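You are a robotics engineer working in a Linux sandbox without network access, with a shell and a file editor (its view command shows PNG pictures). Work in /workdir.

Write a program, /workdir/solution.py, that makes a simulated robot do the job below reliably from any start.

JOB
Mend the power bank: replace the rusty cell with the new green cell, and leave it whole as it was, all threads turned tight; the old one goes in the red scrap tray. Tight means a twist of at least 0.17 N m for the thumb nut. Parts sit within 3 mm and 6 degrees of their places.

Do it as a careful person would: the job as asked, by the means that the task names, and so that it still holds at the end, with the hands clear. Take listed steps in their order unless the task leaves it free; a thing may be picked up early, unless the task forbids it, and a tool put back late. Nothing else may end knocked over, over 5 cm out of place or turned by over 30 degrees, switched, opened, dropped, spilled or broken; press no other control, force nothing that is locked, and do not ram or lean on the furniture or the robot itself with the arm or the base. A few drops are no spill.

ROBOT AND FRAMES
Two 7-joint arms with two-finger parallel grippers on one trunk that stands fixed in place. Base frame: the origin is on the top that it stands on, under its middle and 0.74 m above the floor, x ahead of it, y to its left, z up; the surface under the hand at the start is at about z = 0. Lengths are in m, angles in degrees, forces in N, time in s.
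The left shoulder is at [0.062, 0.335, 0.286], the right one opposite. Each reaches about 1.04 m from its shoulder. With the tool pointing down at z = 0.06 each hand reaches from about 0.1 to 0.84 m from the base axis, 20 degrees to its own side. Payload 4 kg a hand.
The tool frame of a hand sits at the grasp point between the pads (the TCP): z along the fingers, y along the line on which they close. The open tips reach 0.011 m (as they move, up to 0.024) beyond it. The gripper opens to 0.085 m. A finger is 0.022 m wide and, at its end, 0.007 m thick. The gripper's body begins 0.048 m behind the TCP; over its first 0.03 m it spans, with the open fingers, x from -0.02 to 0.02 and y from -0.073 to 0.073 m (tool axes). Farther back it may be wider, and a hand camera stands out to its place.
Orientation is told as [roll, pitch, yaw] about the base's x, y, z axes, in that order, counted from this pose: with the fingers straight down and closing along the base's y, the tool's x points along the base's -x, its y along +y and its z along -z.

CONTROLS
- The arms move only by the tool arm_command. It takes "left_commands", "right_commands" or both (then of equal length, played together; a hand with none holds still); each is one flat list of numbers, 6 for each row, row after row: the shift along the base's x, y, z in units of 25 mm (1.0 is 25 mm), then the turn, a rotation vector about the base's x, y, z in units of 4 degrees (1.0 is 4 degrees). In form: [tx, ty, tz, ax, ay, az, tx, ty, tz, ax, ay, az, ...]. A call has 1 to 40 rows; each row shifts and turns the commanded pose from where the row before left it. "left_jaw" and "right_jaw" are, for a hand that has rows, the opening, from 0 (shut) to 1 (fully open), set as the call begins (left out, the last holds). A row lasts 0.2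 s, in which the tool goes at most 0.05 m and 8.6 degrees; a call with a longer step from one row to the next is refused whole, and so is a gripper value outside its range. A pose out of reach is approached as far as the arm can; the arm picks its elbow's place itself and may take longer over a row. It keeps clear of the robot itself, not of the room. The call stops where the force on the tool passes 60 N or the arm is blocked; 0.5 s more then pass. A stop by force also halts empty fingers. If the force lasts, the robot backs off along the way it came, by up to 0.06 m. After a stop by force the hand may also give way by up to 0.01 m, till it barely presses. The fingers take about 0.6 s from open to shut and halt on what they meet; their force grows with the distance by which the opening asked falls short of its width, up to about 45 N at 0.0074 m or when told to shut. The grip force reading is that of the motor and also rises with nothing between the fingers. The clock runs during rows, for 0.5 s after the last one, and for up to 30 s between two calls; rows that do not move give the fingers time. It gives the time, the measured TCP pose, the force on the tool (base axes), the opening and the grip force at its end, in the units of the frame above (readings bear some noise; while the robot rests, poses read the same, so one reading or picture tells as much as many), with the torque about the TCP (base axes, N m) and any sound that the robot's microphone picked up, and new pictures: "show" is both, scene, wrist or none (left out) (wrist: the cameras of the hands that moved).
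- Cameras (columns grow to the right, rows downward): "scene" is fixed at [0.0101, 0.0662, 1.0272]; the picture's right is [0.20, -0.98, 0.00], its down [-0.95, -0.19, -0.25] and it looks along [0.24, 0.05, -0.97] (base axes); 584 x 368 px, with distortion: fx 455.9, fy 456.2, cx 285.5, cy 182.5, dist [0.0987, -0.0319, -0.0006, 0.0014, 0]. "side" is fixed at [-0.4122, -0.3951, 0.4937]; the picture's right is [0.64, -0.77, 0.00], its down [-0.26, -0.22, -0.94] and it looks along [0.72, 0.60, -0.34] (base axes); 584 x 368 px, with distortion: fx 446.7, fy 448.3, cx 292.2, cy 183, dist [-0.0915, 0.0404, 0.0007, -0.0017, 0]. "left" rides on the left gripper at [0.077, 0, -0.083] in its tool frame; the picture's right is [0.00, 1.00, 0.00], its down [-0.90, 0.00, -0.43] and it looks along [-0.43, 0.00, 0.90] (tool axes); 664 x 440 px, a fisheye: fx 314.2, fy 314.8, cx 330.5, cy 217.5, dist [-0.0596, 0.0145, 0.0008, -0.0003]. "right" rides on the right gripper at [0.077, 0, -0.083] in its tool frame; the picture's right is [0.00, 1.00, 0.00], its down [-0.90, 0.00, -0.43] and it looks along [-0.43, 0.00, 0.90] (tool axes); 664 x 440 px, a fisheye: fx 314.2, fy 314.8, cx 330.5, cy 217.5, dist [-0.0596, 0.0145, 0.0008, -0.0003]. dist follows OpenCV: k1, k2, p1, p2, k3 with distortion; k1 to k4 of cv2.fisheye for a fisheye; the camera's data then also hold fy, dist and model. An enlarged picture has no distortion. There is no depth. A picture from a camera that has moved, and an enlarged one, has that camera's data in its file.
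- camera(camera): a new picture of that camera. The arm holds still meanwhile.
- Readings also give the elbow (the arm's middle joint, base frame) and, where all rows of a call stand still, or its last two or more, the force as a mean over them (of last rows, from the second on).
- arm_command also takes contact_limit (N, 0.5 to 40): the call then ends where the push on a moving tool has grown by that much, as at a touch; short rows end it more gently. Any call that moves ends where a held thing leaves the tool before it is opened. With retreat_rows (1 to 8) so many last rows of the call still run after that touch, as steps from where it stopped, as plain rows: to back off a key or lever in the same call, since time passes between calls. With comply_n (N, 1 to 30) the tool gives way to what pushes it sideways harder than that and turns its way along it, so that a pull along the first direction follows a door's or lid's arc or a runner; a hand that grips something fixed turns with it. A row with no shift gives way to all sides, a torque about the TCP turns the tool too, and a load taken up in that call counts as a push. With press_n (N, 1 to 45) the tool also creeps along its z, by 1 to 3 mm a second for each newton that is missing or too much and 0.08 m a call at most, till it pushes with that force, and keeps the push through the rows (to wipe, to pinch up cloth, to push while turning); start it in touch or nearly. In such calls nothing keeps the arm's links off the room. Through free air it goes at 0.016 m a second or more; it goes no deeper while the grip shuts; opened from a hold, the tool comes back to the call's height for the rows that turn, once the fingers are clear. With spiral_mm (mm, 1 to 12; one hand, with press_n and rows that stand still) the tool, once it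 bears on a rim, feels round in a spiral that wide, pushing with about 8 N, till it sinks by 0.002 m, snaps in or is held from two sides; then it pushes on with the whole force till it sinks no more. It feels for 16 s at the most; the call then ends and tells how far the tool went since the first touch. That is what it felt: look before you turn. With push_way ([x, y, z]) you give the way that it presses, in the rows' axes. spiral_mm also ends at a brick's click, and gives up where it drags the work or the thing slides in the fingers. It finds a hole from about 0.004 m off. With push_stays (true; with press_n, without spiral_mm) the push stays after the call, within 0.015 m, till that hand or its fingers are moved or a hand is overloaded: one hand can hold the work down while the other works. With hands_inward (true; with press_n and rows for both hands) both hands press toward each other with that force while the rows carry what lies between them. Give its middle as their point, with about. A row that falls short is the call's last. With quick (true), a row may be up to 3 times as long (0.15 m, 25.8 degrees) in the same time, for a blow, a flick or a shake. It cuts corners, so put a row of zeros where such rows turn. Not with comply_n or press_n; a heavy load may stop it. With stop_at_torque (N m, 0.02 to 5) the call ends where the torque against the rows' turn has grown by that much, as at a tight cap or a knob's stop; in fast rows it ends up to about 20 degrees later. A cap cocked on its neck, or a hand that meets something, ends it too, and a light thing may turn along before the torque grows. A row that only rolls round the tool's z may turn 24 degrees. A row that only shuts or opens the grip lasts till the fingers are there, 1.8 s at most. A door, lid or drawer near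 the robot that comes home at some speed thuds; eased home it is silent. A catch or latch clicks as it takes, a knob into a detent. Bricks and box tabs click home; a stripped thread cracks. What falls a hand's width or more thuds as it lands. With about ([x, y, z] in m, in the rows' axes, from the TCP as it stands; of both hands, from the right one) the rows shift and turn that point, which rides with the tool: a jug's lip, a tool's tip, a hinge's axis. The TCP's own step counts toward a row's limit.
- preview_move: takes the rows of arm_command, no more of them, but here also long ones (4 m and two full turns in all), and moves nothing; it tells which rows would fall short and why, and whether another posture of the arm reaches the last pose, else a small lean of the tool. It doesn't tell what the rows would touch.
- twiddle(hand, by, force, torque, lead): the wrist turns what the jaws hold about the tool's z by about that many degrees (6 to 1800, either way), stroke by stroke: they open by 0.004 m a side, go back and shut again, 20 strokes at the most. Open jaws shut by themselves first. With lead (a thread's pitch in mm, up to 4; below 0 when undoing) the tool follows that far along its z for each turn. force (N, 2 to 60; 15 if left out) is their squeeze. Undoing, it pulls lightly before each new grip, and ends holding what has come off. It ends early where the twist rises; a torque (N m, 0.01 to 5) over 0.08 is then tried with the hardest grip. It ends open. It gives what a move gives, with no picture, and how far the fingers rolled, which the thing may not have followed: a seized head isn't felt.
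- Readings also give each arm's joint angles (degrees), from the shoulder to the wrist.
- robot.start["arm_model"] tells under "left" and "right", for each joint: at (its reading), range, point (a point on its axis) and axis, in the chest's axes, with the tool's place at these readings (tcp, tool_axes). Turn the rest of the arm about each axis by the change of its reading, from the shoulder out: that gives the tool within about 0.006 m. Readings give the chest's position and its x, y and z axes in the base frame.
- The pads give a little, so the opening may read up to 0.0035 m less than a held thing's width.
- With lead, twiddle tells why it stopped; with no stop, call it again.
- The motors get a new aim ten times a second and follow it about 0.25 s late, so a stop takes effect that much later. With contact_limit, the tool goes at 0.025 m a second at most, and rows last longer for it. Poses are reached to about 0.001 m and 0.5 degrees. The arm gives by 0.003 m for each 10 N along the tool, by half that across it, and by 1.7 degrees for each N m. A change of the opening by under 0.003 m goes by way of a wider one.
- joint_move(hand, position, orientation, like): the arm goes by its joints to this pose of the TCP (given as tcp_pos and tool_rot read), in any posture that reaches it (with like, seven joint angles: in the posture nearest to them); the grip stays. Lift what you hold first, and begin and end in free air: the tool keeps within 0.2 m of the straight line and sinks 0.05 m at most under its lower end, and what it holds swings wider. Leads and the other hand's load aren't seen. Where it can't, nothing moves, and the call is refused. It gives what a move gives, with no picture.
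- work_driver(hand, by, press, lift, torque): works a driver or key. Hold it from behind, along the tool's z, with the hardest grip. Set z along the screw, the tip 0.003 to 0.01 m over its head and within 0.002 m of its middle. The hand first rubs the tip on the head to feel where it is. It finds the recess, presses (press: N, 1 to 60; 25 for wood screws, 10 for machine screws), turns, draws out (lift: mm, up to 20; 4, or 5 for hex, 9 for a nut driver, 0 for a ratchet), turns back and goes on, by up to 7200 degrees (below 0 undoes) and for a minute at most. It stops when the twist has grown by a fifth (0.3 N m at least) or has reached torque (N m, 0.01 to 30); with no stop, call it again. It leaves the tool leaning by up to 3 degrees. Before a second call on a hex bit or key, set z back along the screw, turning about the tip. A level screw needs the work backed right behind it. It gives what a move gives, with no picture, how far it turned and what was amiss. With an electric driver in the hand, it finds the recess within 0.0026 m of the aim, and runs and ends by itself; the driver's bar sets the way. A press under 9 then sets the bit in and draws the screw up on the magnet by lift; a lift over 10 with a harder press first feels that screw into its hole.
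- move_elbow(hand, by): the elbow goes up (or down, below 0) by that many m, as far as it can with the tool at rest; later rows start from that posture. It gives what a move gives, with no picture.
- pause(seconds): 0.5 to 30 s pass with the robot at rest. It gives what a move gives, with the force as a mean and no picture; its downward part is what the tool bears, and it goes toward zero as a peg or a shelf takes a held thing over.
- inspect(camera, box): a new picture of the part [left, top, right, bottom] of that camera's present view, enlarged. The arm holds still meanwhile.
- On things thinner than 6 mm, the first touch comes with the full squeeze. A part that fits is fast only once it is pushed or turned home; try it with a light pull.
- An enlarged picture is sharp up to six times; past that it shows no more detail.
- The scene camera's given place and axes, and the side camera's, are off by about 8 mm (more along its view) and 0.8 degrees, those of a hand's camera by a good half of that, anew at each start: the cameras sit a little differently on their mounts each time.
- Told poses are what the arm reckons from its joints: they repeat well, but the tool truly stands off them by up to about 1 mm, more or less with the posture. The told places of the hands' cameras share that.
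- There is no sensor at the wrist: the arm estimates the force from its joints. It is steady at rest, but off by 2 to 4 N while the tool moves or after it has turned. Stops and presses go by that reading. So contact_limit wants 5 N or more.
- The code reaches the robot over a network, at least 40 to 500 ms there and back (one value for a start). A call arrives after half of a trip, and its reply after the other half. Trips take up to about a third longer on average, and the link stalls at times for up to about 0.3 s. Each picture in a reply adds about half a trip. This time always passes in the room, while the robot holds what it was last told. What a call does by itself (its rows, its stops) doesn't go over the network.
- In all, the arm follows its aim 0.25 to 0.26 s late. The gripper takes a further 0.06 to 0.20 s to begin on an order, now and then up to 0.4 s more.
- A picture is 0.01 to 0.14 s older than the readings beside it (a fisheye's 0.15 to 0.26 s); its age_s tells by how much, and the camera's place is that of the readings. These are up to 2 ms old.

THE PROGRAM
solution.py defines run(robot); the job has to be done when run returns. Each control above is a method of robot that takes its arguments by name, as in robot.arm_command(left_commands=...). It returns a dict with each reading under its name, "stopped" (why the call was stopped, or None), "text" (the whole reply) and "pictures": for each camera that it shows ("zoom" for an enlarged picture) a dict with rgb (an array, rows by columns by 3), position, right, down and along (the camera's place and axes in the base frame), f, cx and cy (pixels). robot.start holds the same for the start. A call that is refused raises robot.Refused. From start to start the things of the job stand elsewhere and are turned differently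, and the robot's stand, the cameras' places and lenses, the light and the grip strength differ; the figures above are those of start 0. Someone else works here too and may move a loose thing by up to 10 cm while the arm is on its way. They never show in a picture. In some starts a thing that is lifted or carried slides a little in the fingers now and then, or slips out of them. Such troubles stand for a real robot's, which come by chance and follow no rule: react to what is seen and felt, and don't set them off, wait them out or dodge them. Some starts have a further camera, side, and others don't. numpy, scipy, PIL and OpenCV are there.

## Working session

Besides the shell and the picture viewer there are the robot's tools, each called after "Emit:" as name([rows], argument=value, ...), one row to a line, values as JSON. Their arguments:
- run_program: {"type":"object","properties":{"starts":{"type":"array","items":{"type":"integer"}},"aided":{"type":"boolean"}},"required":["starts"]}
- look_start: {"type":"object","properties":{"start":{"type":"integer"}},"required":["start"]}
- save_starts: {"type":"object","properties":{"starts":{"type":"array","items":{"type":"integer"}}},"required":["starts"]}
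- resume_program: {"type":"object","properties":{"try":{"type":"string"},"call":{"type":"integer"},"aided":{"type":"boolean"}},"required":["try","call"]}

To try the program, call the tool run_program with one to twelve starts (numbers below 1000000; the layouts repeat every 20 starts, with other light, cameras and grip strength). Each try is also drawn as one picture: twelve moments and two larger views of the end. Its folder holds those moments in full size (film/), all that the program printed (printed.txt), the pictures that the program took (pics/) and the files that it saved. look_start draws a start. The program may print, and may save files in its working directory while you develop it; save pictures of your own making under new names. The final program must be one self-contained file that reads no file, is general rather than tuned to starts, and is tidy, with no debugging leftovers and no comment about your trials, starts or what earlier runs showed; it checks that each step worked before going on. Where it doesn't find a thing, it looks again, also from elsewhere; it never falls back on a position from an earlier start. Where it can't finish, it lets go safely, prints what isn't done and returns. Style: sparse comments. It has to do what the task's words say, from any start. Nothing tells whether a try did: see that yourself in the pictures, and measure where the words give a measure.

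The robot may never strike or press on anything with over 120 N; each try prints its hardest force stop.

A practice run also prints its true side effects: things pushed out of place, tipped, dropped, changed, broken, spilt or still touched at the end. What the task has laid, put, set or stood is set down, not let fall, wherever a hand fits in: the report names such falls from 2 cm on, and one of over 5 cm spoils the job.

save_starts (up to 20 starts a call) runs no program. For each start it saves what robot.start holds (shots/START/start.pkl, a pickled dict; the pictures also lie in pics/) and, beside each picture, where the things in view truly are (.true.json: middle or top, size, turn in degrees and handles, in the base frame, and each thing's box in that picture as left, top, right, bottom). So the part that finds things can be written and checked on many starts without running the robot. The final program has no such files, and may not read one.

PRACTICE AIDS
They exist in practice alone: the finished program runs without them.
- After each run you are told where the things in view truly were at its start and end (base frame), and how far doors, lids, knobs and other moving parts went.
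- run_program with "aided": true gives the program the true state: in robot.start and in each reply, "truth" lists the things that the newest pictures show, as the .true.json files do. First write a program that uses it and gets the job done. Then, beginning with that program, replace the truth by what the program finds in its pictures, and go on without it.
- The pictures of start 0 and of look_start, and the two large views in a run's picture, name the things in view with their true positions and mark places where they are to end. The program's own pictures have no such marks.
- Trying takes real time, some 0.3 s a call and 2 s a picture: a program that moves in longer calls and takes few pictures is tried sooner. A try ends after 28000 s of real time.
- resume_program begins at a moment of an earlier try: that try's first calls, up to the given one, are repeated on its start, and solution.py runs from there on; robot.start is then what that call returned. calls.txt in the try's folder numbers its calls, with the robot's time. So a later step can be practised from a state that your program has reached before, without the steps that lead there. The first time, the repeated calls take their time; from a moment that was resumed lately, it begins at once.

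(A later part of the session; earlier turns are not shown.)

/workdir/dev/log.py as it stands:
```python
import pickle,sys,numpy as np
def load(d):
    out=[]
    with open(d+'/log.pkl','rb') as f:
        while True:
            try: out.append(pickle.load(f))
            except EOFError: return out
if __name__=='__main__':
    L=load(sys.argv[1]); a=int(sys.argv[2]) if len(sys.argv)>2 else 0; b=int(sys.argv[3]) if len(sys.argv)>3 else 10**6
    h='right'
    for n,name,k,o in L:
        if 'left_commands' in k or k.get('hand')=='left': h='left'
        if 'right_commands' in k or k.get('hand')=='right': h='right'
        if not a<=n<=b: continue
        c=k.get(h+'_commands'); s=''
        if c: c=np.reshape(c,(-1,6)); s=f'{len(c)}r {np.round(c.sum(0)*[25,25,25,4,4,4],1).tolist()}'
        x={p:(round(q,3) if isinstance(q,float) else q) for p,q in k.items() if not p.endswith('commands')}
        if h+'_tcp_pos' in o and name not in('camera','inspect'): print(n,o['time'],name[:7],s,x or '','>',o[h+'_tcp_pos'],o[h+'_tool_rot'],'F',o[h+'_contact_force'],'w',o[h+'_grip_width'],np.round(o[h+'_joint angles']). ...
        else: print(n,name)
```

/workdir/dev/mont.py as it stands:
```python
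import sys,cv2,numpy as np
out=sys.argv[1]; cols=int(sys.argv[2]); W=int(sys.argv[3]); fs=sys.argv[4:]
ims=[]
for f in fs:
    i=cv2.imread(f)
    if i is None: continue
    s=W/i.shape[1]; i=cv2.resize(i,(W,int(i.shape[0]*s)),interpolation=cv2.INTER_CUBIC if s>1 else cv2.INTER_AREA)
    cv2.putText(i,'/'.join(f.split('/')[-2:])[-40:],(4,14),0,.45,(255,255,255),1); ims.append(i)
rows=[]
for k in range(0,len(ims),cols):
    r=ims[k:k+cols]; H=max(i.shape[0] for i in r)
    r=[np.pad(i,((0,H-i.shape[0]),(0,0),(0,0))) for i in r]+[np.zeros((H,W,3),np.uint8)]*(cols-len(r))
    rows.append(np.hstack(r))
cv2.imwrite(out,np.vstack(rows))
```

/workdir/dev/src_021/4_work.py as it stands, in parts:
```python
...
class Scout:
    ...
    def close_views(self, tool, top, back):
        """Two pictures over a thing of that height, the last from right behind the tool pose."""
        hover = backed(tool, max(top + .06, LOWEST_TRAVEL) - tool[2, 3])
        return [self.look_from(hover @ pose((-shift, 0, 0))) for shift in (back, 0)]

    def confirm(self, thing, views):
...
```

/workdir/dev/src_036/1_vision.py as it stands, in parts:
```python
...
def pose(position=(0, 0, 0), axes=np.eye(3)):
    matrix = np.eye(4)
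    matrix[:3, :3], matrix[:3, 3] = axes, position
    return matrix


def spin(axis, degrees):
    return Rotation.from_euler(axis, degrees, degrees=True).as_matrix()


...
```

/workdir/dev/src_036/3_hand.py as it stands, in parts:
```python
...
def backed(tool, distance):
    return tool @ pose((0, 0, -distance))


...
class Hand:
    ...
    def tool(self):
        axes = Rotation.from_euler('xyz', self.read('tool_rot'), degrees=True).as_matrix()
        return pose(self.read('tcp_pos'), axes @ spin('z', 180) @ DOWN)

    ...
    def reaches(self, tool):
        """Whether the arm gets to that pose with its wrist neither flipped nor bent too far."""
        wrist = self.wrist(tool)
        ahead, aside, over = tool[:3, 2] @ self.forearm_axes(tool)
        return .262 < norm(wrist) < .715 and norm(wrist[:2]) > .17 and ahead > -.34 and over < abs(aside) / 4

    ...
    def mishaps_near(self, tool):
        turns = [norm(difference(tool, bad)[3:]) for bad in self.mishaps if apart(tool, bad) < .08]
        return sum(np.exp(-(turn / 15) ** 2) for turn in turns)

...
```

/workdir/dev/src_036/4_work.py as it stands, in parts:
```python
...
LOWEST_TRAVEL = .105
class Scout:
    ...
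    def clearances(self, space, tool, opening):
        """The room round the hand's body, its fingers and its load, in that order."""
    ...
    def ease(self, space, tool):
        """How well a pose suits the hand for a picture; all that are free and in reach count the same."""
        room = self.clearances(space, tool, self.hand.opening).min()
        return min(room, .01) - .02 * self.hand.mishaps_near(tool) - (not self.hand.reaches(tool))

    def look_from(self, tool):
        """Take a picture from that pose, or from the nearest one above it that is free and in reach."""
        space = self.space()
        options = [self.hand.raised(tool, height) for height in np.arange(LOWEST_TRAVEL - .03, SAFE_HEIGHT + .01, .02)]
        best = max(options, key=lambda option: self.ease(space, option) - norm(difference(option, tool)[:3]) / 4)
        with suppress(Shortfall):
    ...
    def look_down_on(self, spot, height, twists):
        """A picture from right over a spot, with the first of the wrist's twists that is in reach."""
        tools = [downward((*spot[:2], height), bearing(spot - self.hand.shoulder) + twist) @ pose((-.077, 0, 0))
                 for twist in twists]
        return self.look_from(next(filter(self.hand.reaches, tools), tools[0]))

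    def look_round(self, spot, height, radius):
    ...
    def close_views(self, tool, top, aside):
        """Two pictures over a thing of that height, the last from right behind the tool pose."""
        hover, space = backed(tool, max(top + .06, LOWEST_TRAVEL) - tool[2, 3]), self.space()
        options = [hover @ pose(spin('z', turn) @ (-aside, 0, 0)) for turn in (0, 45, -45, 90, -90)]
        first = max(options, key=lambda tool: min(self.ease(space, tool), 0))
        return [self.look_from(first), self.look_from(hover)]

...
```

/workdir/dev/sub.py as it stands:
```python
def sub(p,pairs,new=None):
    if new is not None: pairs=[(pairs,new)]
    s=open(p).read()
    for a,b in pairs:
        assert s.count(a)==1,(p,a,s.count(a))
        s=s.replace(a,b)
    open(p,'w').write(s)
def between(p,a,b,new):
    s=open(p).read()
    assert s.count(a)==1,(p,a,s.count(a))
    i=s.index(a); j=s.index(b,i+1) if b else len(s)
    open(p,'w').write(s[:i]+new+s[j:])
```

View /tmp/m.png

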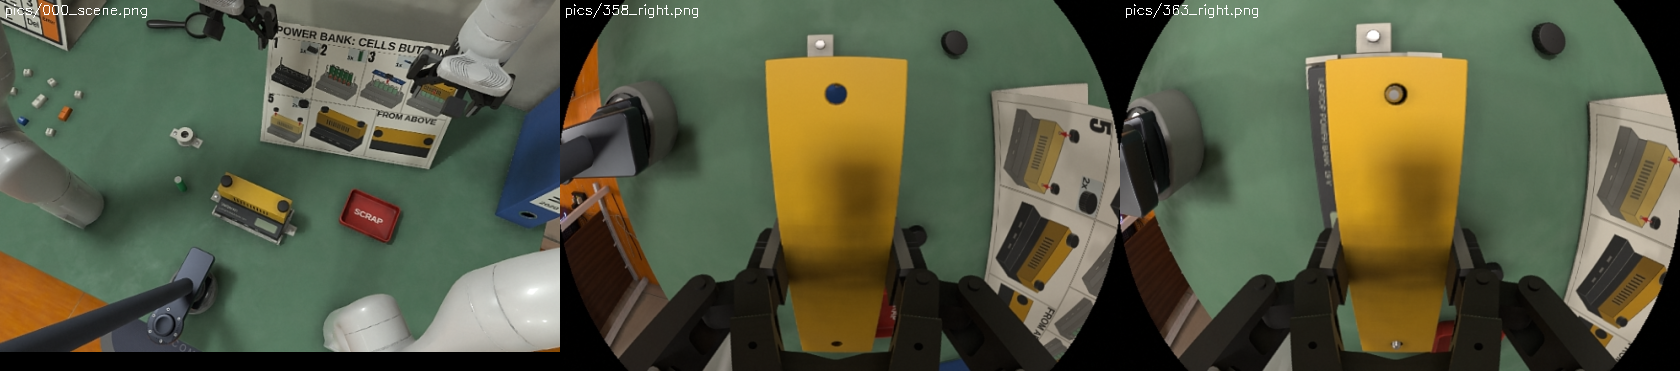

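```bash
cd /workdir && python3 - <<'E'
import sys; sys.path.insert(0,'dev')
from sub import sub
sub('src/4_work.py',[("""        room = self.clearances(space, tool, self.hand.opening).min()
        return min(room, .01) - .02 * self.hand.mishaps_near(tool) - (not self.hand.reaches(tool))
""","""        room = self.clearances(space, tool, self.hand.opening)
        overlap = np.maximum(-room, 0).sum()
        return min(room.min(), .01) - 3 * overlap - .02 * self.hand.mishaps_near(tool) - (not self.hand.reaches(tool))

    def first_free(self, tools):
        space = self.space()
        return max(tools, key=lambda tool: min(self.ease(space, tool), 0))
"""),
("""        \"\"\"A picture from right over a spot, with the first of the wrist's twists that is in reach.\"\"\"
""","""        \"\"\"A picture from right over a spot, with the first of the wrist's twists that is free and in reach.\"\"\"
"""),
("""        return self.look_from(next(filter(self.hand.reaches, tools), tools[0]))
""","""        return self.look_from(self.first_free(tools))
"""),
("""        hover, space = backed(tool, max(top + .06, LOWEST_TRAVEL) - tool[2, 3]), self.space()
        options = [hover @ pose(spin('z', turn) @ (-aside, 0, 0)) for turn in (0, 45, -45, 90, -90)]
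        first = max(options, key=lambda tool: min(self.ease(space, tool), 0))
""","""        hover = backed(tool, max(top + .06, LOWEST_TRAVEL) - tool[2, 3])
        first = self.first_free([hover @ pose(spin('z', turn) @ (-aside, 0, 0)) for turn in (0, 45, -45, 90, -90)])
""")])
E
awk '/== 10/{f=1} /== 11/{f=0} f' runs/037_start132/out.txt | grep -v "contrast" | cut -c1-170 | head -90
```

```text
[396 747s] == 10 tighten the first nut
[397 747s]    grip first thumb nut right turn 60 lean 0
[403 755s]    locate first thumb nut True [340.1 229.5   6.8] 60.3 tilt 0.0 [1. 1.] err [ 0.1 -0.5 -0.2] yaw 0.0 Ttilt 0
[407 762s]      align 4 [ 0.5  0.1  0.1 -0.1 -0.2 -0.2]
[408 764s]      touch False [-0.2 -0.3 -0.4] z 25.9 F [-1.0, -0.4, -0.4]
[410 767s]      touch False [0.2 0.4 0.7] z 56.2 F [0.4, -0.1, 1.2]
[414 773s]    hold first thumb nut [ 0.   0.7 18.4] d [-0.4  0.7 -0.7  0.  -0.7  0. ] [0.92] w 0.0248 err [0.4 0.3 1.4] yaw 0.0 Ttilt 0
[420 777s]    stud [253.3 142.  108. ] moved [ 0.8 -0.1 -0. ] [0.84 0.81]
[422 777s]    hold first thumb nut [ 0.   0.6 18.5] d [ 0.  -0.1  0.2  0.   0.1  0. ] [0.98] w 0.0248 err [ 0.7 -0.   1. ] yaw 0.0 Ttilt 0
[423 780s]      align 1 [ 0.2 -0.  -0.1 -0.  -0.2 -0.3]
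[424 782s]      touch True [-0.8  0.1  2.4] z 125.6 F [-1.2, 0.6, -0.8]
Trying to tighten the first nut: the first thumb nut does not go onto its stud
[424 782s] !! TROUBLE; recover
[425 784s]      touch False [ 0.5 -0.2  0.5] z 149.5 F [3.0, -2.1, -1.5]
[429 790s]    hold first thumb nut [ 0.5  0.3 15.1] d [ 0.5 -0.3 -3.4  0.  -0.7 -0. ] [0.89] w 0.0248 err [-0.1 -0.4  1.2] yaw 0.0 Ttilt 0
[431 795s]      touch True [-0.1  0.1 10.5] z 24.1 F [1.5, -1.9, 1.1]
[431 795s]    let go first thumb nut [340.  190.    6.5] 60 gap 2.5
[441 814s]    spots [0. 0. 1.] 0 [1.   0.93 0.79]
[445 819s]    spots [ 0. -0. -1.] -0.36 [0.77]
[445 819s]    search first thumb nut [340.1 190.6   6.9] 60 tilt 0 err [ 0.1 -0.4 -0.1] yaw 0.0 Ttilt 0
[445 819s] == 10 tighten the first nut
[446 819s]    grip first thumb nut right turn 60 lean 0
[456 833s]    locate first thumb nut True [340.  190.6   7.2] 60.3 tilt 0.0 [1. 1.] err [-0.  -0.4  0.2] yaw 0.0 Ttilt 0
[458 837s]      align 2 [-0.2  0.  -0.   0.1 -0.  -0.3]
[459 839s]      touch False [-0.7  0.3  0.7] z 27.4 F [-1.3, 0.2, -1.6]
[461 842s]      touch False [ 0.4 -0.4 -0.6] z 56.5 F [0.7, 0.5, -2.4]
[462 844s] arm_command: stopped in row 4 (right hand): the held thing left the tool; the commanded pose is now the measured one 
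Trying to tighten the first nut: the load slipped out of the fingers
[462 844s] !! TROUBLE; recover
[475 868s]    spots [1.   0.03 0.  ] 1.41 [0.87]
[479 876s]    spots [-1.   -0.03 -0.  ] -0.33 [0.79]
[479 876s]    search first thumb nut [358.8 262.6  12.3] 92 tilt 90 err [-0.2 -0.4  0.3] yaw 0.0 Ttilt 85
[479 876s] == 10 tighten the first nut
[480 876s]    grip first thumb nut right turn 2 lean 0
[485 882s]    locate first thumb nut True [359.4 262.5  12.2] 1.9 tilt 90.0 [0.86 1.  ] err [ 0.4 -0.5  0.2] yaw 0.0 Ttilt 85
[489 888s]      align 4 [ 0.3  0.  -0.  -0.1 -0.1  0.2]
[490 891s]      touch False [-0.3 -0.5  0.6] z 32.3 F [-0.3, 2.0, 1.1]
[492 895s]      touch False [-0.1  0.  -0.4] z 62.2 F [2.4, -0.2, 1.5]
[497 903s]    hold first thumb nut [-6.7  0.6 19. ] d [-0.5  0.6 -1.2  0.   3.2  0. ] [0.99] w 0.0248 err [0.1 0.4 1.1] yaw 0.0 Ttilt 86
[499 908s]      touch True [0.2 0.3 8.9] z 31.9 F [1.0, -1.9, 0.7]
[499 908s]    let go first thumb nut [340.  230.   12.4] 150 gap 0.9
[502 911s]    grip first thumb nut right turn 150 lean 30
[512 922s]    locate first thumb nut True [340.7 230.3  12.6] 149.3 tilt 90.0 [1.   0.98] err [-0.3  0.3  0.6] yaw 0.0 Ttilt 85
[515 927s]      align 3 [ 0.2 -0.2 -0.1 -0.2  0.1  0.2]
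[516 930s]      touch False [ 0.1 -0.4  0.2] z 29.7 F [-0.9, -0.7, -0.7]
[518 934s]      touch False [0.  0.3 0.3] z 59.8 F [1.4, -1.0, -1.9]
Trying to tighten the first nut: the right arm fell short
[545 971s] !! TROUBLE; recover
[549 974s]    hold first thumb nut [-6.6  0.6 22.5] d [-0.7  0.6 -0.6  0.   0.8 -0. ] [0.82] w 0.0248 err [0.1 0.9 0.4] yaw 0.0 Ttilt 85
[551 979s]      touch True [-0.3  0.7  8.8] z 29.2 F [1.0, 0.0, 0.8]
[551 979s]    let go first thumb nut [340.  230.   12.4] 150 gap 0.8
[586 1030s]    spots [-0.84  0.54  0.  ] 0.89 [0.85]
[590 1038s]    spots [ 0.84 -0.54 -0.  ] -0.33 [0.82]
[590 1038s]    search first thumb nut [340.7 230.6  12.4] 150 tilt 90 err [0.7 0.6 0.4] yaw 0.0 Ttilt 85
[590 1038s] == 10 tighten the first nut
[591 1038s]    grip first thumb nut right turn 57 lean 0
[596 1047s]    locate first thumb nut True [340.8 230.3  12.5] 148.8 tilt 90.0 [0.91 0.82] err [0.8 0.3 0.5] yaw 0.0 Ttilt 85
[599 1052s]      align 3 [-0.   0.3 -0.1 -0.2  0.1  0.1]
[600 1054s]      touch False [-0.2 -0.4  0.2] z 25.9 F [0.2, -0.8, 0.8]
[602 1059s]      touch False [ 0.2  0.7 -0.6] z 55.1 F [0.2, -1.0, -1.2]
[607 1063s]    hold first thumb nut [ 0.4  0.  12.1] d [-0.   0.  -1.2  0.  -0.2 -0. ] [0.76] w 0.0127 err [0.3 0.4 1.2] yaw 0.0 Ttilt 89
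[609 1068s]      touch True [-0.1  0.5  9.3] z 25.8 F [-1.4, -1.7, 1.8]
[609 1068s]    let go first thumb nut [340.  230.   12.4] 150 gap 1.3
[612 1071s]    grip first thumb nut right turn 60 lean 0
[618 1078s]    locate first thumb nut True [341.3 230.   12.6] 150.7 tilt 90.0 [0.95 0.95] err [ 0.3 -0.   0.6] yaw 0.0 Ttilt 85
[622 1084s]      align 4 [ 0.9  0.   0.1  0.3 -0.1  0.2]
[623 1087s]      touch False [-0.2  0.4 -0.1] z 25.7 F [0.9, -0.7, -2.0]
[625 1091s]      touch False [-0.2 -0.7 -0.2] z 55.5 F [0.2, -0.8, 1.9]
[630 1096s]    hold first thumb nut [ 1.6  0.8 10.1] d [ 2.   0.8 -3.2 -0.  -1.   0. ] [0.93] w 0.0127 err [2.1 1.4 3.3] yaw 0.0 Ttilt 90
[632 1101s]      touch True [ 0.  -0.3 11.3] z 25.8 F [1.2, 0.9, -0.7]
[632 1101s]    let go first thumb nut [340.  230.   12.4] 150 gap 3.3
[635 1104s]    grip first thumb nut right turn 150 lean 30
[655 1126s]    locate first thumb nut True [339.1 228.5  12.6] 150.1 tilt 90.0 [1.   0.95] err [0.1 0.5 0.6] yaw 0.0 Ttilt 85
[657 1130s]      align 2 [ 0.2 -0.1 -0.5 -0.  -0.2 -0. ]
[658 1133s]      touch False [-0.1 -0.4 -0.3] z 29.2 F [0.0, -0.1, 0.3]
[660 1137s]      touch False [ 0.3  0.  -0. ] z 59.3 F [2.1, 0.0, 0.0]
Trying to tighten the first nut: the right arm fell short
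[687 1174s] !! TROUBLE; recover
Trying to tighten the first nut: the right arm fell short
[713 1210s] !! TROUBLE; recover
[717 1214s]    hold first thumb nut [-6.8  1.  23.3] d [-0.8  1.   0.2  0.   1.1 -0. ] [0.76] w 0.0248 err [0.5 0.4 0.2] yaw 0.0 Ttilt 85
[719 1219s]      touch True [-0.5 -0.   8.4] z 29.1 F [-1.4, -2.3, 2.0]
[719 1219s]    let go first thumb nut [340.  230.   12.4] 150 gap 0.3
[754 1269s]    spots [-0.85  0.53  0.  ] 1.06 [0.89]
[758 1277s]    spots [ 0.85 -0.53 -0.  ] -0.34 [0.82]
[758 1277s]    search first thumb nut [339.6 229.6  12.6] 150 tilt 90 err [ 0.6 -0.4  0.6] yaw 0.0 Ttilt 85
[758 1277s] == 10 tighten the first nut
[759 1277s]    grip first thumb nut right turn 58 lean 0
[764 1286s]    locate first thumb nut True [339.9 229.5  12.6] 149.9 tilt 90.0 [0.88 0.88] err [ 0.9 -0.5  0.6] yaw 0.0 Ttilt 85
[768 1293s]      align 4 [ 0.5  0.1 -0.1  0.  -0.1  0. ]
```

```bash
cd /workdir && awk '/== 9/{f=1} /== 10/{f=0} f' runs/037_start138/out.txt | grep -v "contrast" | cut -c1-170 | head -75
```

```text
[939 1472s] == 9 put back the hood
[940 1472s]    grip hood right turn 50 lean 30
[956 1488s]    locate hood True [178.   96.4  21.9] 49.8 tilt 90.0 [1.   0.98] err [ 1.  -0.6 -0.1] yaw -0.2 Ttilt 90
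[960 1494s]      align 4 [ 0.1 -0.1 -0.3 -0.   0.1 -0. ]
[961 1497s]      touch False [-1.1 -0.1  0.4] z 41.3 F [-0.1, 0.4, 1.1]
[963 1502s]      touch False [ 0.4  0.1 -0.2] z 71.2 F [-0.1, -0.9, -2.8]
[984 1524s]    hold hood [-49.1   0.1  51.1] d [ 0.2  0.1  0.1  0.   0.  -0.1] [1.] w 0.0464 err [ 0.   0.7 -0.4] yaw 12.5 Ttilt 90
[986 1529s]      touch True [0.7 0.6 8.3] z 148.4 F [-1.0, 0.6, 1.5]
[986 1529s]    let go hood [420. 230.  80.] 90 gap 0.3
[989 1533s]    grip hood right turn 90 lean 45
[1013 1560s]    locate hood True [420.2 229.7  80.1] 90.2 tilt 90.0 [0.94 0.96] err [0.2 0.7 0.1] yaw 0.2 Ttilt 90
[1014 1562s]      touch False [-0.5 -0.3  0.1] z 186.6 F [-0.4, 0.4, -0.3]
[1018 1567s]      align 4 [-0.  -0.2  0.5 -0.2  0.1 -0.1]
[1019 1571s]      touch False [-0.6 -0.5  0.9] z 154.6 F [-0.2, 1.6, -0.2]
[1021 1575s]      touch False [0.1 0.3 0.1] z 184.6 F [2.3, -0.9, -0.8]
[1041 1597s]    hold hood [-42.    0.1  63.6] d [-0.2  0.1 -0.1  0.   0.3  0.2] [1.] w 0.0439 err [ 0.5 -0.2 -0.5] yaw -0.2 Ttilt 180
[1043 1601s]      touch True [-0.1  0.   8.5] z 39.1 F [2.1, -1.2, 1.0]
[1043 1601s]    let go hood [160.  130.   23.2] 0 gap 0.5
[1046 1605s]    grip hood right turn 0 lean 0
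[1057 1615s]    locate hood True [160.4 130.7  22.9] 0.2 tilt 0.0 [1. 1.] err [ 0.4  0.7 -0.1] yaw 0.2 Ttilt 180
[1058 1617s]      align 1 [-0.   0.3 -0.3 -0.1 -0.   0.1]
[1059 1619s]      touch False [-0.2  0.8  0.4] z 45.3 F [1.2, 0.5, 0.3]
[1061 1623s]      touch False [ 0.7  0.1 -0.5] z 75.2 F [-0.2, -1.4, -0.4]
[1064 1628s]    hold hood [-0.5  1.  21.4] d [-1.1  1.  -1.   0.2  0.1  0.2] [0.93] w 0.0439 err [1.4 0.3 0.4] yaw -0.2 Ttilt 180
[1066 1632s]      touch True [ 0.4  0.7 25. ] z 138.7 F [1.5, 1.0, 0.0]
[1067 1634s]      touch False [-0.4 -0.2 -0.4] z 168.4 F [-0.7, -0.2, -1.3]
[1069 1636s]    hold hood [-0.7  0.9 21.6] d [-0.3 -0.1  0.1 -0.  -0.1 -0.1] [0.92] w 0.0439 err [ 1.  -0.3  0.7] yaw 0.3 Ttilt 180
[1071 1639s]      touch True [ 0.1  0.1 25. ] z 138.8 F [0.3, -1.5, 2.9]
[1072 1642s]      touch False [-0.7  0.1 -1. ] z 168.0 F [-0.5, 1.1, -2.2]
[1074 1643s]    hold hood [-0.6  0.8 21.5] d [ 0.1 -0.1 -0.1 -0.   0.1 -0. ] [0.94] w 0.0439 err [ 0.6  0.2 -0.1] yaw -0.2 Ttilt 180
[1076 1646s]      touch True [-0.1  0.7 24.9] z 138.6 F [1.1, 1.0, 1.4]
[1077 1649s]      touch False [ 0.3 -0.4 -0.6] z 168.3 F [0.1, -2.9, -1.9]
[1079 1650s]    hold hood [-0.6  0.7 21.5] d [ 0.  -0.1  0.  -0.   0.1  0. ] [0.99] w 0.0439 err [0.6 0.3 0.2] yaw 0.8 Ttilt 180
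[1081 1654s]      touch True [ 0.5  0.6 24.9] z 138.7 F [-1.6, -1.2, 0.3]
[1082 1656s]      touch False [-0.3 -0.6 -0.2] z 168.7 F [2.4, 0.5, -0.4]
[1084 1657s]    hold hood [-0.7  0.8 21.5] d [-0.1  0.1  0.   0.  -0.1  0. ] [0.91] w 0.0439 err [1.4 0.  0.9] yaw 0.2 Ttilt 180
[1086 1660s]      touch True [-0.1  0.1 38.5] z 152.3 F [1.1, 0.8, -0.3]
[1087 1662s]      touch False [0.1 0.1 0.2] z 169.3 F [-1.5, 1.7, -1.4]
[1089 1664s]    hold hood [-1.   0.8 21.5] d [-0.2 -0.   0.  -0.   0.  -0. ] [0.92] w 0.0439 err [1.3 0.4 0.3] yaw 0.8 Ttilt 180
[1091 1667s]      touch True [ 0.2  0.3 24.9] z 138.7 F [0.9, -1.1, -0.3]
[1092 1670s]      touch False [-0.1 -0.1 -0.6] z 168.5 F [-0.9, 0.3, -2.1]
[1094 1671s]    hold hood [-0.6  0.6 21.5] d [ 0.3 -0.2 -0.  -0.  -0.3 -0.1] [0.91] w 0.0439 err [1.3 0.2 0.4] yaw 0.4 Ttilt 180
[1096 1674s]      touch True [ 0.  -0.3 24.7] z 138.5 F [0.4, 1.7, 2.5]
[1097 1677s]      touch False [-0.4  0.2 -0.7] z 168.2 F [-0.6, -1.5, -2.1]
[1099 1678s]    hold hood [-0.7  0.6 21.4] d [-0.1  0.  -0.1  0.   0.   0. ] [0.9] w 0.0439 err [1.3 0.  0.7] yaw 0.3 Ttilt 180
[1101 1682s]      touch True [-0.1  0.2 25. ] z 138.7 F [0.1, -1.5, 2.6]
Trying to put back the hood: the hood does not go into its place
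[1101 1682s] !! TROUBLE; recover
[1102 1684s]      touch False [ 0.1 -0.4 -0.1] z 168.7 F [1.2, 1.4, -2.9]
[1105 1690s]    hold hood [-0.6  0.9 21.4] d [ 0.1  0.3 -0.   0.   0.   0.2] [0.99] w 0.0439 err [ 0.9 -0.1  0.4] yaw -0.4 Ttilt 180
[1107 1695s]      touch True [0.8 0.7 8.5] z 45.2 F [-0.6, 0.5, 1.0]
[1107 1695s]    let go hood [420.  210.   23.2] 90 gap 0.5
[1119 1720s]    spots [0. 0. 1.] -0.27 [1.]
[1121 1722s]    spots [1.   0.01 0.  ] -0.36 [0.91]
[1121 1722s]    spots [ 0.  0. -1.] 0 [0.91]
[1123 1728s]    spots [-1.   -0.01 -0.  ] -0.38 [0.97]
[1123 1728s]    search hood [420.4 210.9  23. ] 90 tilt 180 err [ 0.4 -0.1  0. ] yaw 0.3 Ttilt 180
[1123 1728s] == 9 put back the hood
[1124 1728s]    grip hood right turn 90 lean 15
[1132 1740s]    locate hood True [420.3 211.2  22.5] 90.2 tilt 180.0 [1. 1.] err [ 0.3  0.2 -0.5] yaw 0.2 Ttilt 180
[1134 1743s]      align 2 [ 0.3 -0.1 -0.4  0.3  0.1  0.2]
[1135 1746s]      touch False [-0.2 -0.   0.6] z 44.4 F [1.0, -1.2, -0.3]
[1137 1750s]      touch False [ 0.   0.2 -0.5] z 74.9 F [-0.3, 0.1, -1.6]
[1161 1774s]    hold hood [55.4 -0.3 37.2] d [-0.5 -0.3 -0.6 -0.  -0.6 -0.2] [0.89] w 0.0439 err [-0.3  0.7  0.3] yaw -30.0 Ttilt 90
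[1163 1779s]      touch True [-0.5  0.3  8.7] z 144.0 F [0.2, -1.2, 1.1]
[1163 1779s]    let go hood [140. 150.  80.] 150 gap 0.8
[1173 1783s]    grip hood right turn 60 lean 15
[1196 1809s]    locate hood True [140.7 150.4  80.8] 150.1 tilt 90.0 [1.   0.87] err [0.7 0.4 0.8] yaw 0.1 Ttilt 90
[1197 1810s]      align 1 [-0.   0.1 -0.7 -0.1 -0.3  0. ]
[1198 1813s]      touch False [-0.1 -0.2  0.1] z 160.2 F [-0.6, -1.9, 1.4]
[1200 1818s]      touch False [ 0.  -0.3  0.4] z 189.9 F [0.8, -0.2, -2.3]
[1204 1826s]    hold hood [-15.7   1.1  79.4] d [-0.6  1.1  1.2  0.2  0.1 -0.1] [0.97] w 0.046 err [ 0.6 -0.2  0. ] yaw -46.2 Ttilt 90
[1206 1830s]      touch True [0.2 0.3 7.5] z 160.3 F [-0.1, -1.1, 2.3]
[1206 1830s]    let go hood [480. 170.  80.] 150 gap -0.5
[1209 1834s]    grip hood right turn -30 lean 45
```

```bash
cd /workdir && awk '/== 3/{f=1} /== 4/{f=0} f' runs/037_start138/out.txt | cut -c1-170 | head -40; python3 dev/log.py runs/037_start132 518 549 | cut -c1-210
```

```text
[150 344s] == 3 lift off the hood
[151 344s]    grip hood right turn 90 lean 0
[158 352s]    locate hood True [228.7 -41.   75.1] 90.3 tilt 0.0 [1.   0.96] err [ 0.7 -0.   0.1] yaw 0.3 Ttilt 0
[161 356s]      align 3 [-0.  -0.2 -0.1  0.1 -0.2 -0.1]
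[162 359s]      touch False [-0.3  0.2  0.5] z 97.6 F [1.2, -0.4, 0.5]
[164 365s]      touch False [-0.1 -0.3 -0.4] z 169.6 F [0.2, 0.8, -3.2]
[165 368s] arm_command: stopped in row 13 (right hand): the held thing left the tool; the commanded pose is now the measured one 
Trying to lift off the hood: the load slipped out of the fingers
[165 368s] !! TROUBLE; recover
[176 388s]    contrast 0.01
[176 388s]    contrast 0.01
[176 388s]    spots [0. 0. 1.] -0.39 [0.69]
[180 397s]    contrast 0.47
[180 397s]    contrast 0.5
[180 397s]    spots [ 0.77 -0.64  0.  ] 0.07 [0.96]
[180 397s]    spots [ 0. -0. -1.] 0 [0.96]
[182 403s]    contrast 0.31
[182 403s]    contrast 0.85
[182 403s]    spots [-0.77  0.64 -0.  ] -0.09 [0.98]
[182 403s]    search hood [178.1  97.5  22.1] 50 tilt 90 err [1.1 0.5 0.1] yaw -0.0 Ttilt 90
[188 418s]    otherwise False
[188 418s] == 3 lift off the hood
518 934.3 arm_com 8r [0.0, 0.0, 29.8, 0.0, 0.0, 0.0] {'contact_limit': 20} > [0.3263, 0.239, 0.0598] [0.3, -29.9, -31.2] F [1.4, -1.0, -1.9] w 0.0248 [83, 64, 13, 52, 17, 74, 66] 
519 935.9 arm_com 4r [0.0, 0.0, 45.2, 0.0, 0.0, 0.0]  > [0.3262, 0.2381, 0.1052] [0.1, -30.1, -31.1] F [1.8, -1.8, -0.8] w 0.0248 [83, 61, 13, 51, 18, 78, 68] 
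520 937.1 arm_com 3r [0.0, 0.0, 0.0, 11.6, 19.4, 0.0]  > [0.326, 0.2386, 0.1053] [0.1, -7.6, -30.9] F [1.5, -2.2, -0.1] w 0.0248 [69, 54, 2, 58, 6, 69, 79] 
521 938.1 move_el  {'hand': 'right', 'by': 0.3} > [0.3262, 0.2386, 0.1047] [0.1, -7.8, -30.9] F [0.9, -1.3, -1.3] w 0.0248 [70, 54, 2, 58, 6, 69, 78] 
522 939.3 arm_com 3r [1.8, -0.8, -0.0, 3.9, 6.5, -15.7]  > [0.328, 0.2382, 0.1048] [0.2, -0.2, -46.7] F [3.1, -2.7, -2.1] w 0.0248 [66, 53, 3, 60, -2, 67, 70] 
523 940.3 move_el  {'hand': 'right', 'by': 0.3} > [0.328, 0.2383, 0.1051] [0.2, -0.2, -46.5] F [2.2, -2.8, -2.3] w 0.0248 [66, 53, 3, 60, -2, 67, 70] 
524 941.5 arm_com 3r [2.6, -1.3, -0.0, 0.0, 0.0, -23.6]  > [0.331, 0.2368, 0.1052] [0.1, -0.2, -70.3] F [2.0, -3.1, 0.3] w 0.0248 [68, 54, 8, 59, -7, 68, 49] 
525 942.5 move_el  {'hand': 'right', 'by': 0.3} > [0.3307, 0.2369, 0.1051] [0.2, -0.2, -70.2] F [2.1, -2.0, -1.2] w 0.0248 [68, 54, 8, 59, -7, 68, 49] 
526 943.7 arm_com 3r [2.6, -1.3, -0.0, 0.0, 0.0, -23.6]  > [0.3337, 0.2361, 0.1051] [0.1, -0.1, -93.8] F [3.3, -1.4, -1.7] w 0.0248 [70, 54, 13, 59, -11, 68, 28] 
527 944.7 move_el  {'hand': 'right', 'by': 0.3} > [0.3338, 0.2359, 0.105] [0.1, -0.1, -93.7] F [3.7, -1.7, -1.7] w 0.0248 [70, 54, 13, 59, -11, 68, 28] 
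528 945.9 arm_com 3r [2.6, -1.3, -0.0, 0.0, 0.0, -23.6]  > [0.3361, 0.2344, 0.1051] [0.1, -0.1, -117.2] F [3.0, -1.8, 1.3] w 0.0248 [72, 54, 19, 60, -16, 69, 8] 
529 947.4 move_el  {'hand': 'right', 'by': 0.3} > [0.3363, 0.2345, 0.1052] [0.1, -0.1, -117.1] F [0.9, -2.8, -3.0] w 0.0248 [65, 54, 2, 59, -2, 68, 0] 
530 948.6 arm_com 3r [2.6, -1.3, -0.0, 0.0, 0.0, -23.6]  > [0.3391, 0.2333, 0.1046] [0.0, -0.1, -141.0] F [3.3, -0.5, -4.2] w 0.0248 [67, 54, 7, 59, -6, 68, -21] 
531 949.6 move_el  {'hand': 'right', 'by': 0.3} > [0.3393, 0.2333, 0.1047] [0.0, -0.1, -140.9] F [2.7, -0.9, -6.0] w 0.0248 [67, 54, 7, 59, -6, 68, -21] 
532 950.8 arm_com 3r [2.6, -1.3, -0.0, 0.0, 0.0, -23.6]  > [0.3412, 0.232, 0.1048] [-0.1, -0.1, -164.2] F [2.6, -2.3, -2.3] w 0.0248 [68, 54, 12, 60, -11, 68, -41] 
533 951.8 move_el  {'hand': 'right', 'by': 0.3} > [0.3414, 0.2319, 0.1051] [-0.1, -0.1, -164.1] F [1.4, -2.3, -1.5] w 0.0248 [68, 54, 12, 60, -11, 68, -41] 
534 953.2 arm_com 3r [1.7, -0.9, -0.0, 0.0, -7.5, -15.7]  > [0.3432, 0.2313, 0.1047] [0.2, 7.5, 179.9] F [3.1, -0.9, -3.8] w 0.0248 [75, 52, 19, 65, -10, 62, -59] 
535 954.5 move_el  {'hand': 'right', 'by': 0.3} > [0.3435, 0.2314, 0.1049] [0.1, 7.4, 179.9] F [2.4, -3.1, -1.2] w 0.0248 [70, 51, 7, 64, 2, 61, -66] 
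536 955.8 arm_com 3r [0.0, 0.0, 0.0, 0.0, -22.5, -0.1]  > [0.3431, 0.2311, 0.1056] [0.1, 29.9, 179.7] F [4.7, -2.1, -2.1] w 0.0248 [89, 51, 22, 76, 16, 48, -86] 
537 957.0 move_el  {'hand': 'right', 'by': 0.3} > [0.3436, 0.2309, 0.1051] [0.1, 29.9, 179.7] F [3.8, -2.8, -1.7] w 0.0248 [84, 50, 13, 76, 25, 50, -92] 
538 958.3 arm_com 3r [0.0, 0.0, 0.0, 0.0, -22.5, -0.1]  > [0.3438, 0.2306, 0.1051] [0.2, 52.3, 179.7] F [4.0, -1.7, -3.4] w 0.0248 [102, 58, 30, 82, 38, 47, -114] 
539 959.2 move_el  {'hand': 'right', 'by': 0.3} > [0.3433, 0.2309, 0.1052] [0.1, 52.2, 179.7] F [3.5, -1.5, -2.3] w 0.0248 [102, 58, 30, 82, 38, 47, -114] 
540 960.1 arm_com 3r [0.0, 0.0, 0.0, 0.0, -7.5, -0.0]  > [0.3431, 0.2309, 0.1048] [-0.2, 52.9, 179.5] F [3.3, -2.7, -3.3] w 0.0248 [103, 59, 30, 82, 39, 47, -115] 
541 961.0 move_el  {'hand': 'right', 'by': 0.3} > [0.3431, 0.231, 0.105] [-0.3, 52.8, 179.4] F [3.0, -3.1, -3.2] w 0.0248 [103, 59, 30, 82, 39, 47, -115] 
542 961.9 arm_com 3r [-0.2, -1.0, 0.0, 0.1, -7.3, 0.1]  > [0.3432, 0.231, 0.1049] [-0.3, 52.8, 179.4] F [2.9, -3.1, -2.9] w 0.0248 [103, 59, 30, 82, 39, 47, -115] 
543 962.8 move_el  {'hand': 'right', 'by': 0.3} > [0.3431, 0.231, 0.1049] [-0.3, 52.8, 179.4] F [3.1, -2.6, -3.1] w 0.0248 [103, 59, 30, 82, 39, 47, -115] 
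544 963.6 arm_com 3r [-0.2, -1.0, 0.1, 0.1, -7.3, 0.1]  > [0.3432, 0.231, 0.1049] [-0.3, 52.8, 179.4] F [3.3, -2.3, -3.0] w 0.0248 [103, 59, 30, 82, 39, 47, -115] 
545 970.7 arm_com 32r [-17.0, 7.1, 0.3, -15.3, 27.0, 149.4]  > [0.3262, 0.2389, 0.1053] [0.2, -29.8, -31.0] F [0.4, -0.7, -2.1] w 0.0248 [70, 63, -23, 50, 48, 86, 55] 
546 972.7 arm_com 3r [-0.6, -0.5, -0.3, 0.0, -0.1, 0.6]  > [0.3252, 0.2382, 0.1046] [0.3, -30.2, -30.6] F [1.8, -2.2, -1.9] w 0.0248 [70, 63, -23, 50, 48, 86, 55] 
547 974.1 arm_com 4r [0.4, 0.2, -35.1, 0.2, 0.3, 0.1]  > [0.3262, 0.2379, 0.0697] [0.2, -29.7, -30.6] F [0.6, -0.5, -0.8] w 0.0248 [70, 65, -22, 52, 48, 83, 53] 
548 camera
549 inspect
```

```bash
cd /workdir && ls runs/037_start138/pics | grep png | awk -F_ '$1>160 && $1<215' | tr '\n' ' '; python3 dev/log.py runs/037_start138 165 188 | cut -c1-150 | grep -c camera; python3 - <<'E'
import sys,glob,json; sys.path.insert(0,'/workdir/dev')
from log import load
import numpy as np
d='/workdir/runs/037_start138'
P={f:json.load(open(f))['position'] for f in glob.glob(d+'/pics/*_right.json') if 'true' not in f}
for n,name,k,o in load(d):
    if n in (176,180,182):
        p=o['pictures']['right']['position']; print(n,[f for f,q in P.items() if np.allclose(p,q,atol=2e-4)])
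E
```

```text
178_right.png 179_zoom.png 190_right.png 192_right.png 204_right.png 206_right.png 209_right.png 212_right.png 9
176 ['/workdir/runs/037_start138/pics/212_right.json']
180 ['/workdir/runs/037_start138/pics/216_right.json']
182 ['/workdir/runs/037_start138/pics/218_right.json']
```

```bash
cd /workdir && P=runs/037_start138/pics; python3 dev/mont.py /tmp/m.png 2 760 $P/216_right.png $P/218_right.png
```

```text
(no output)
```

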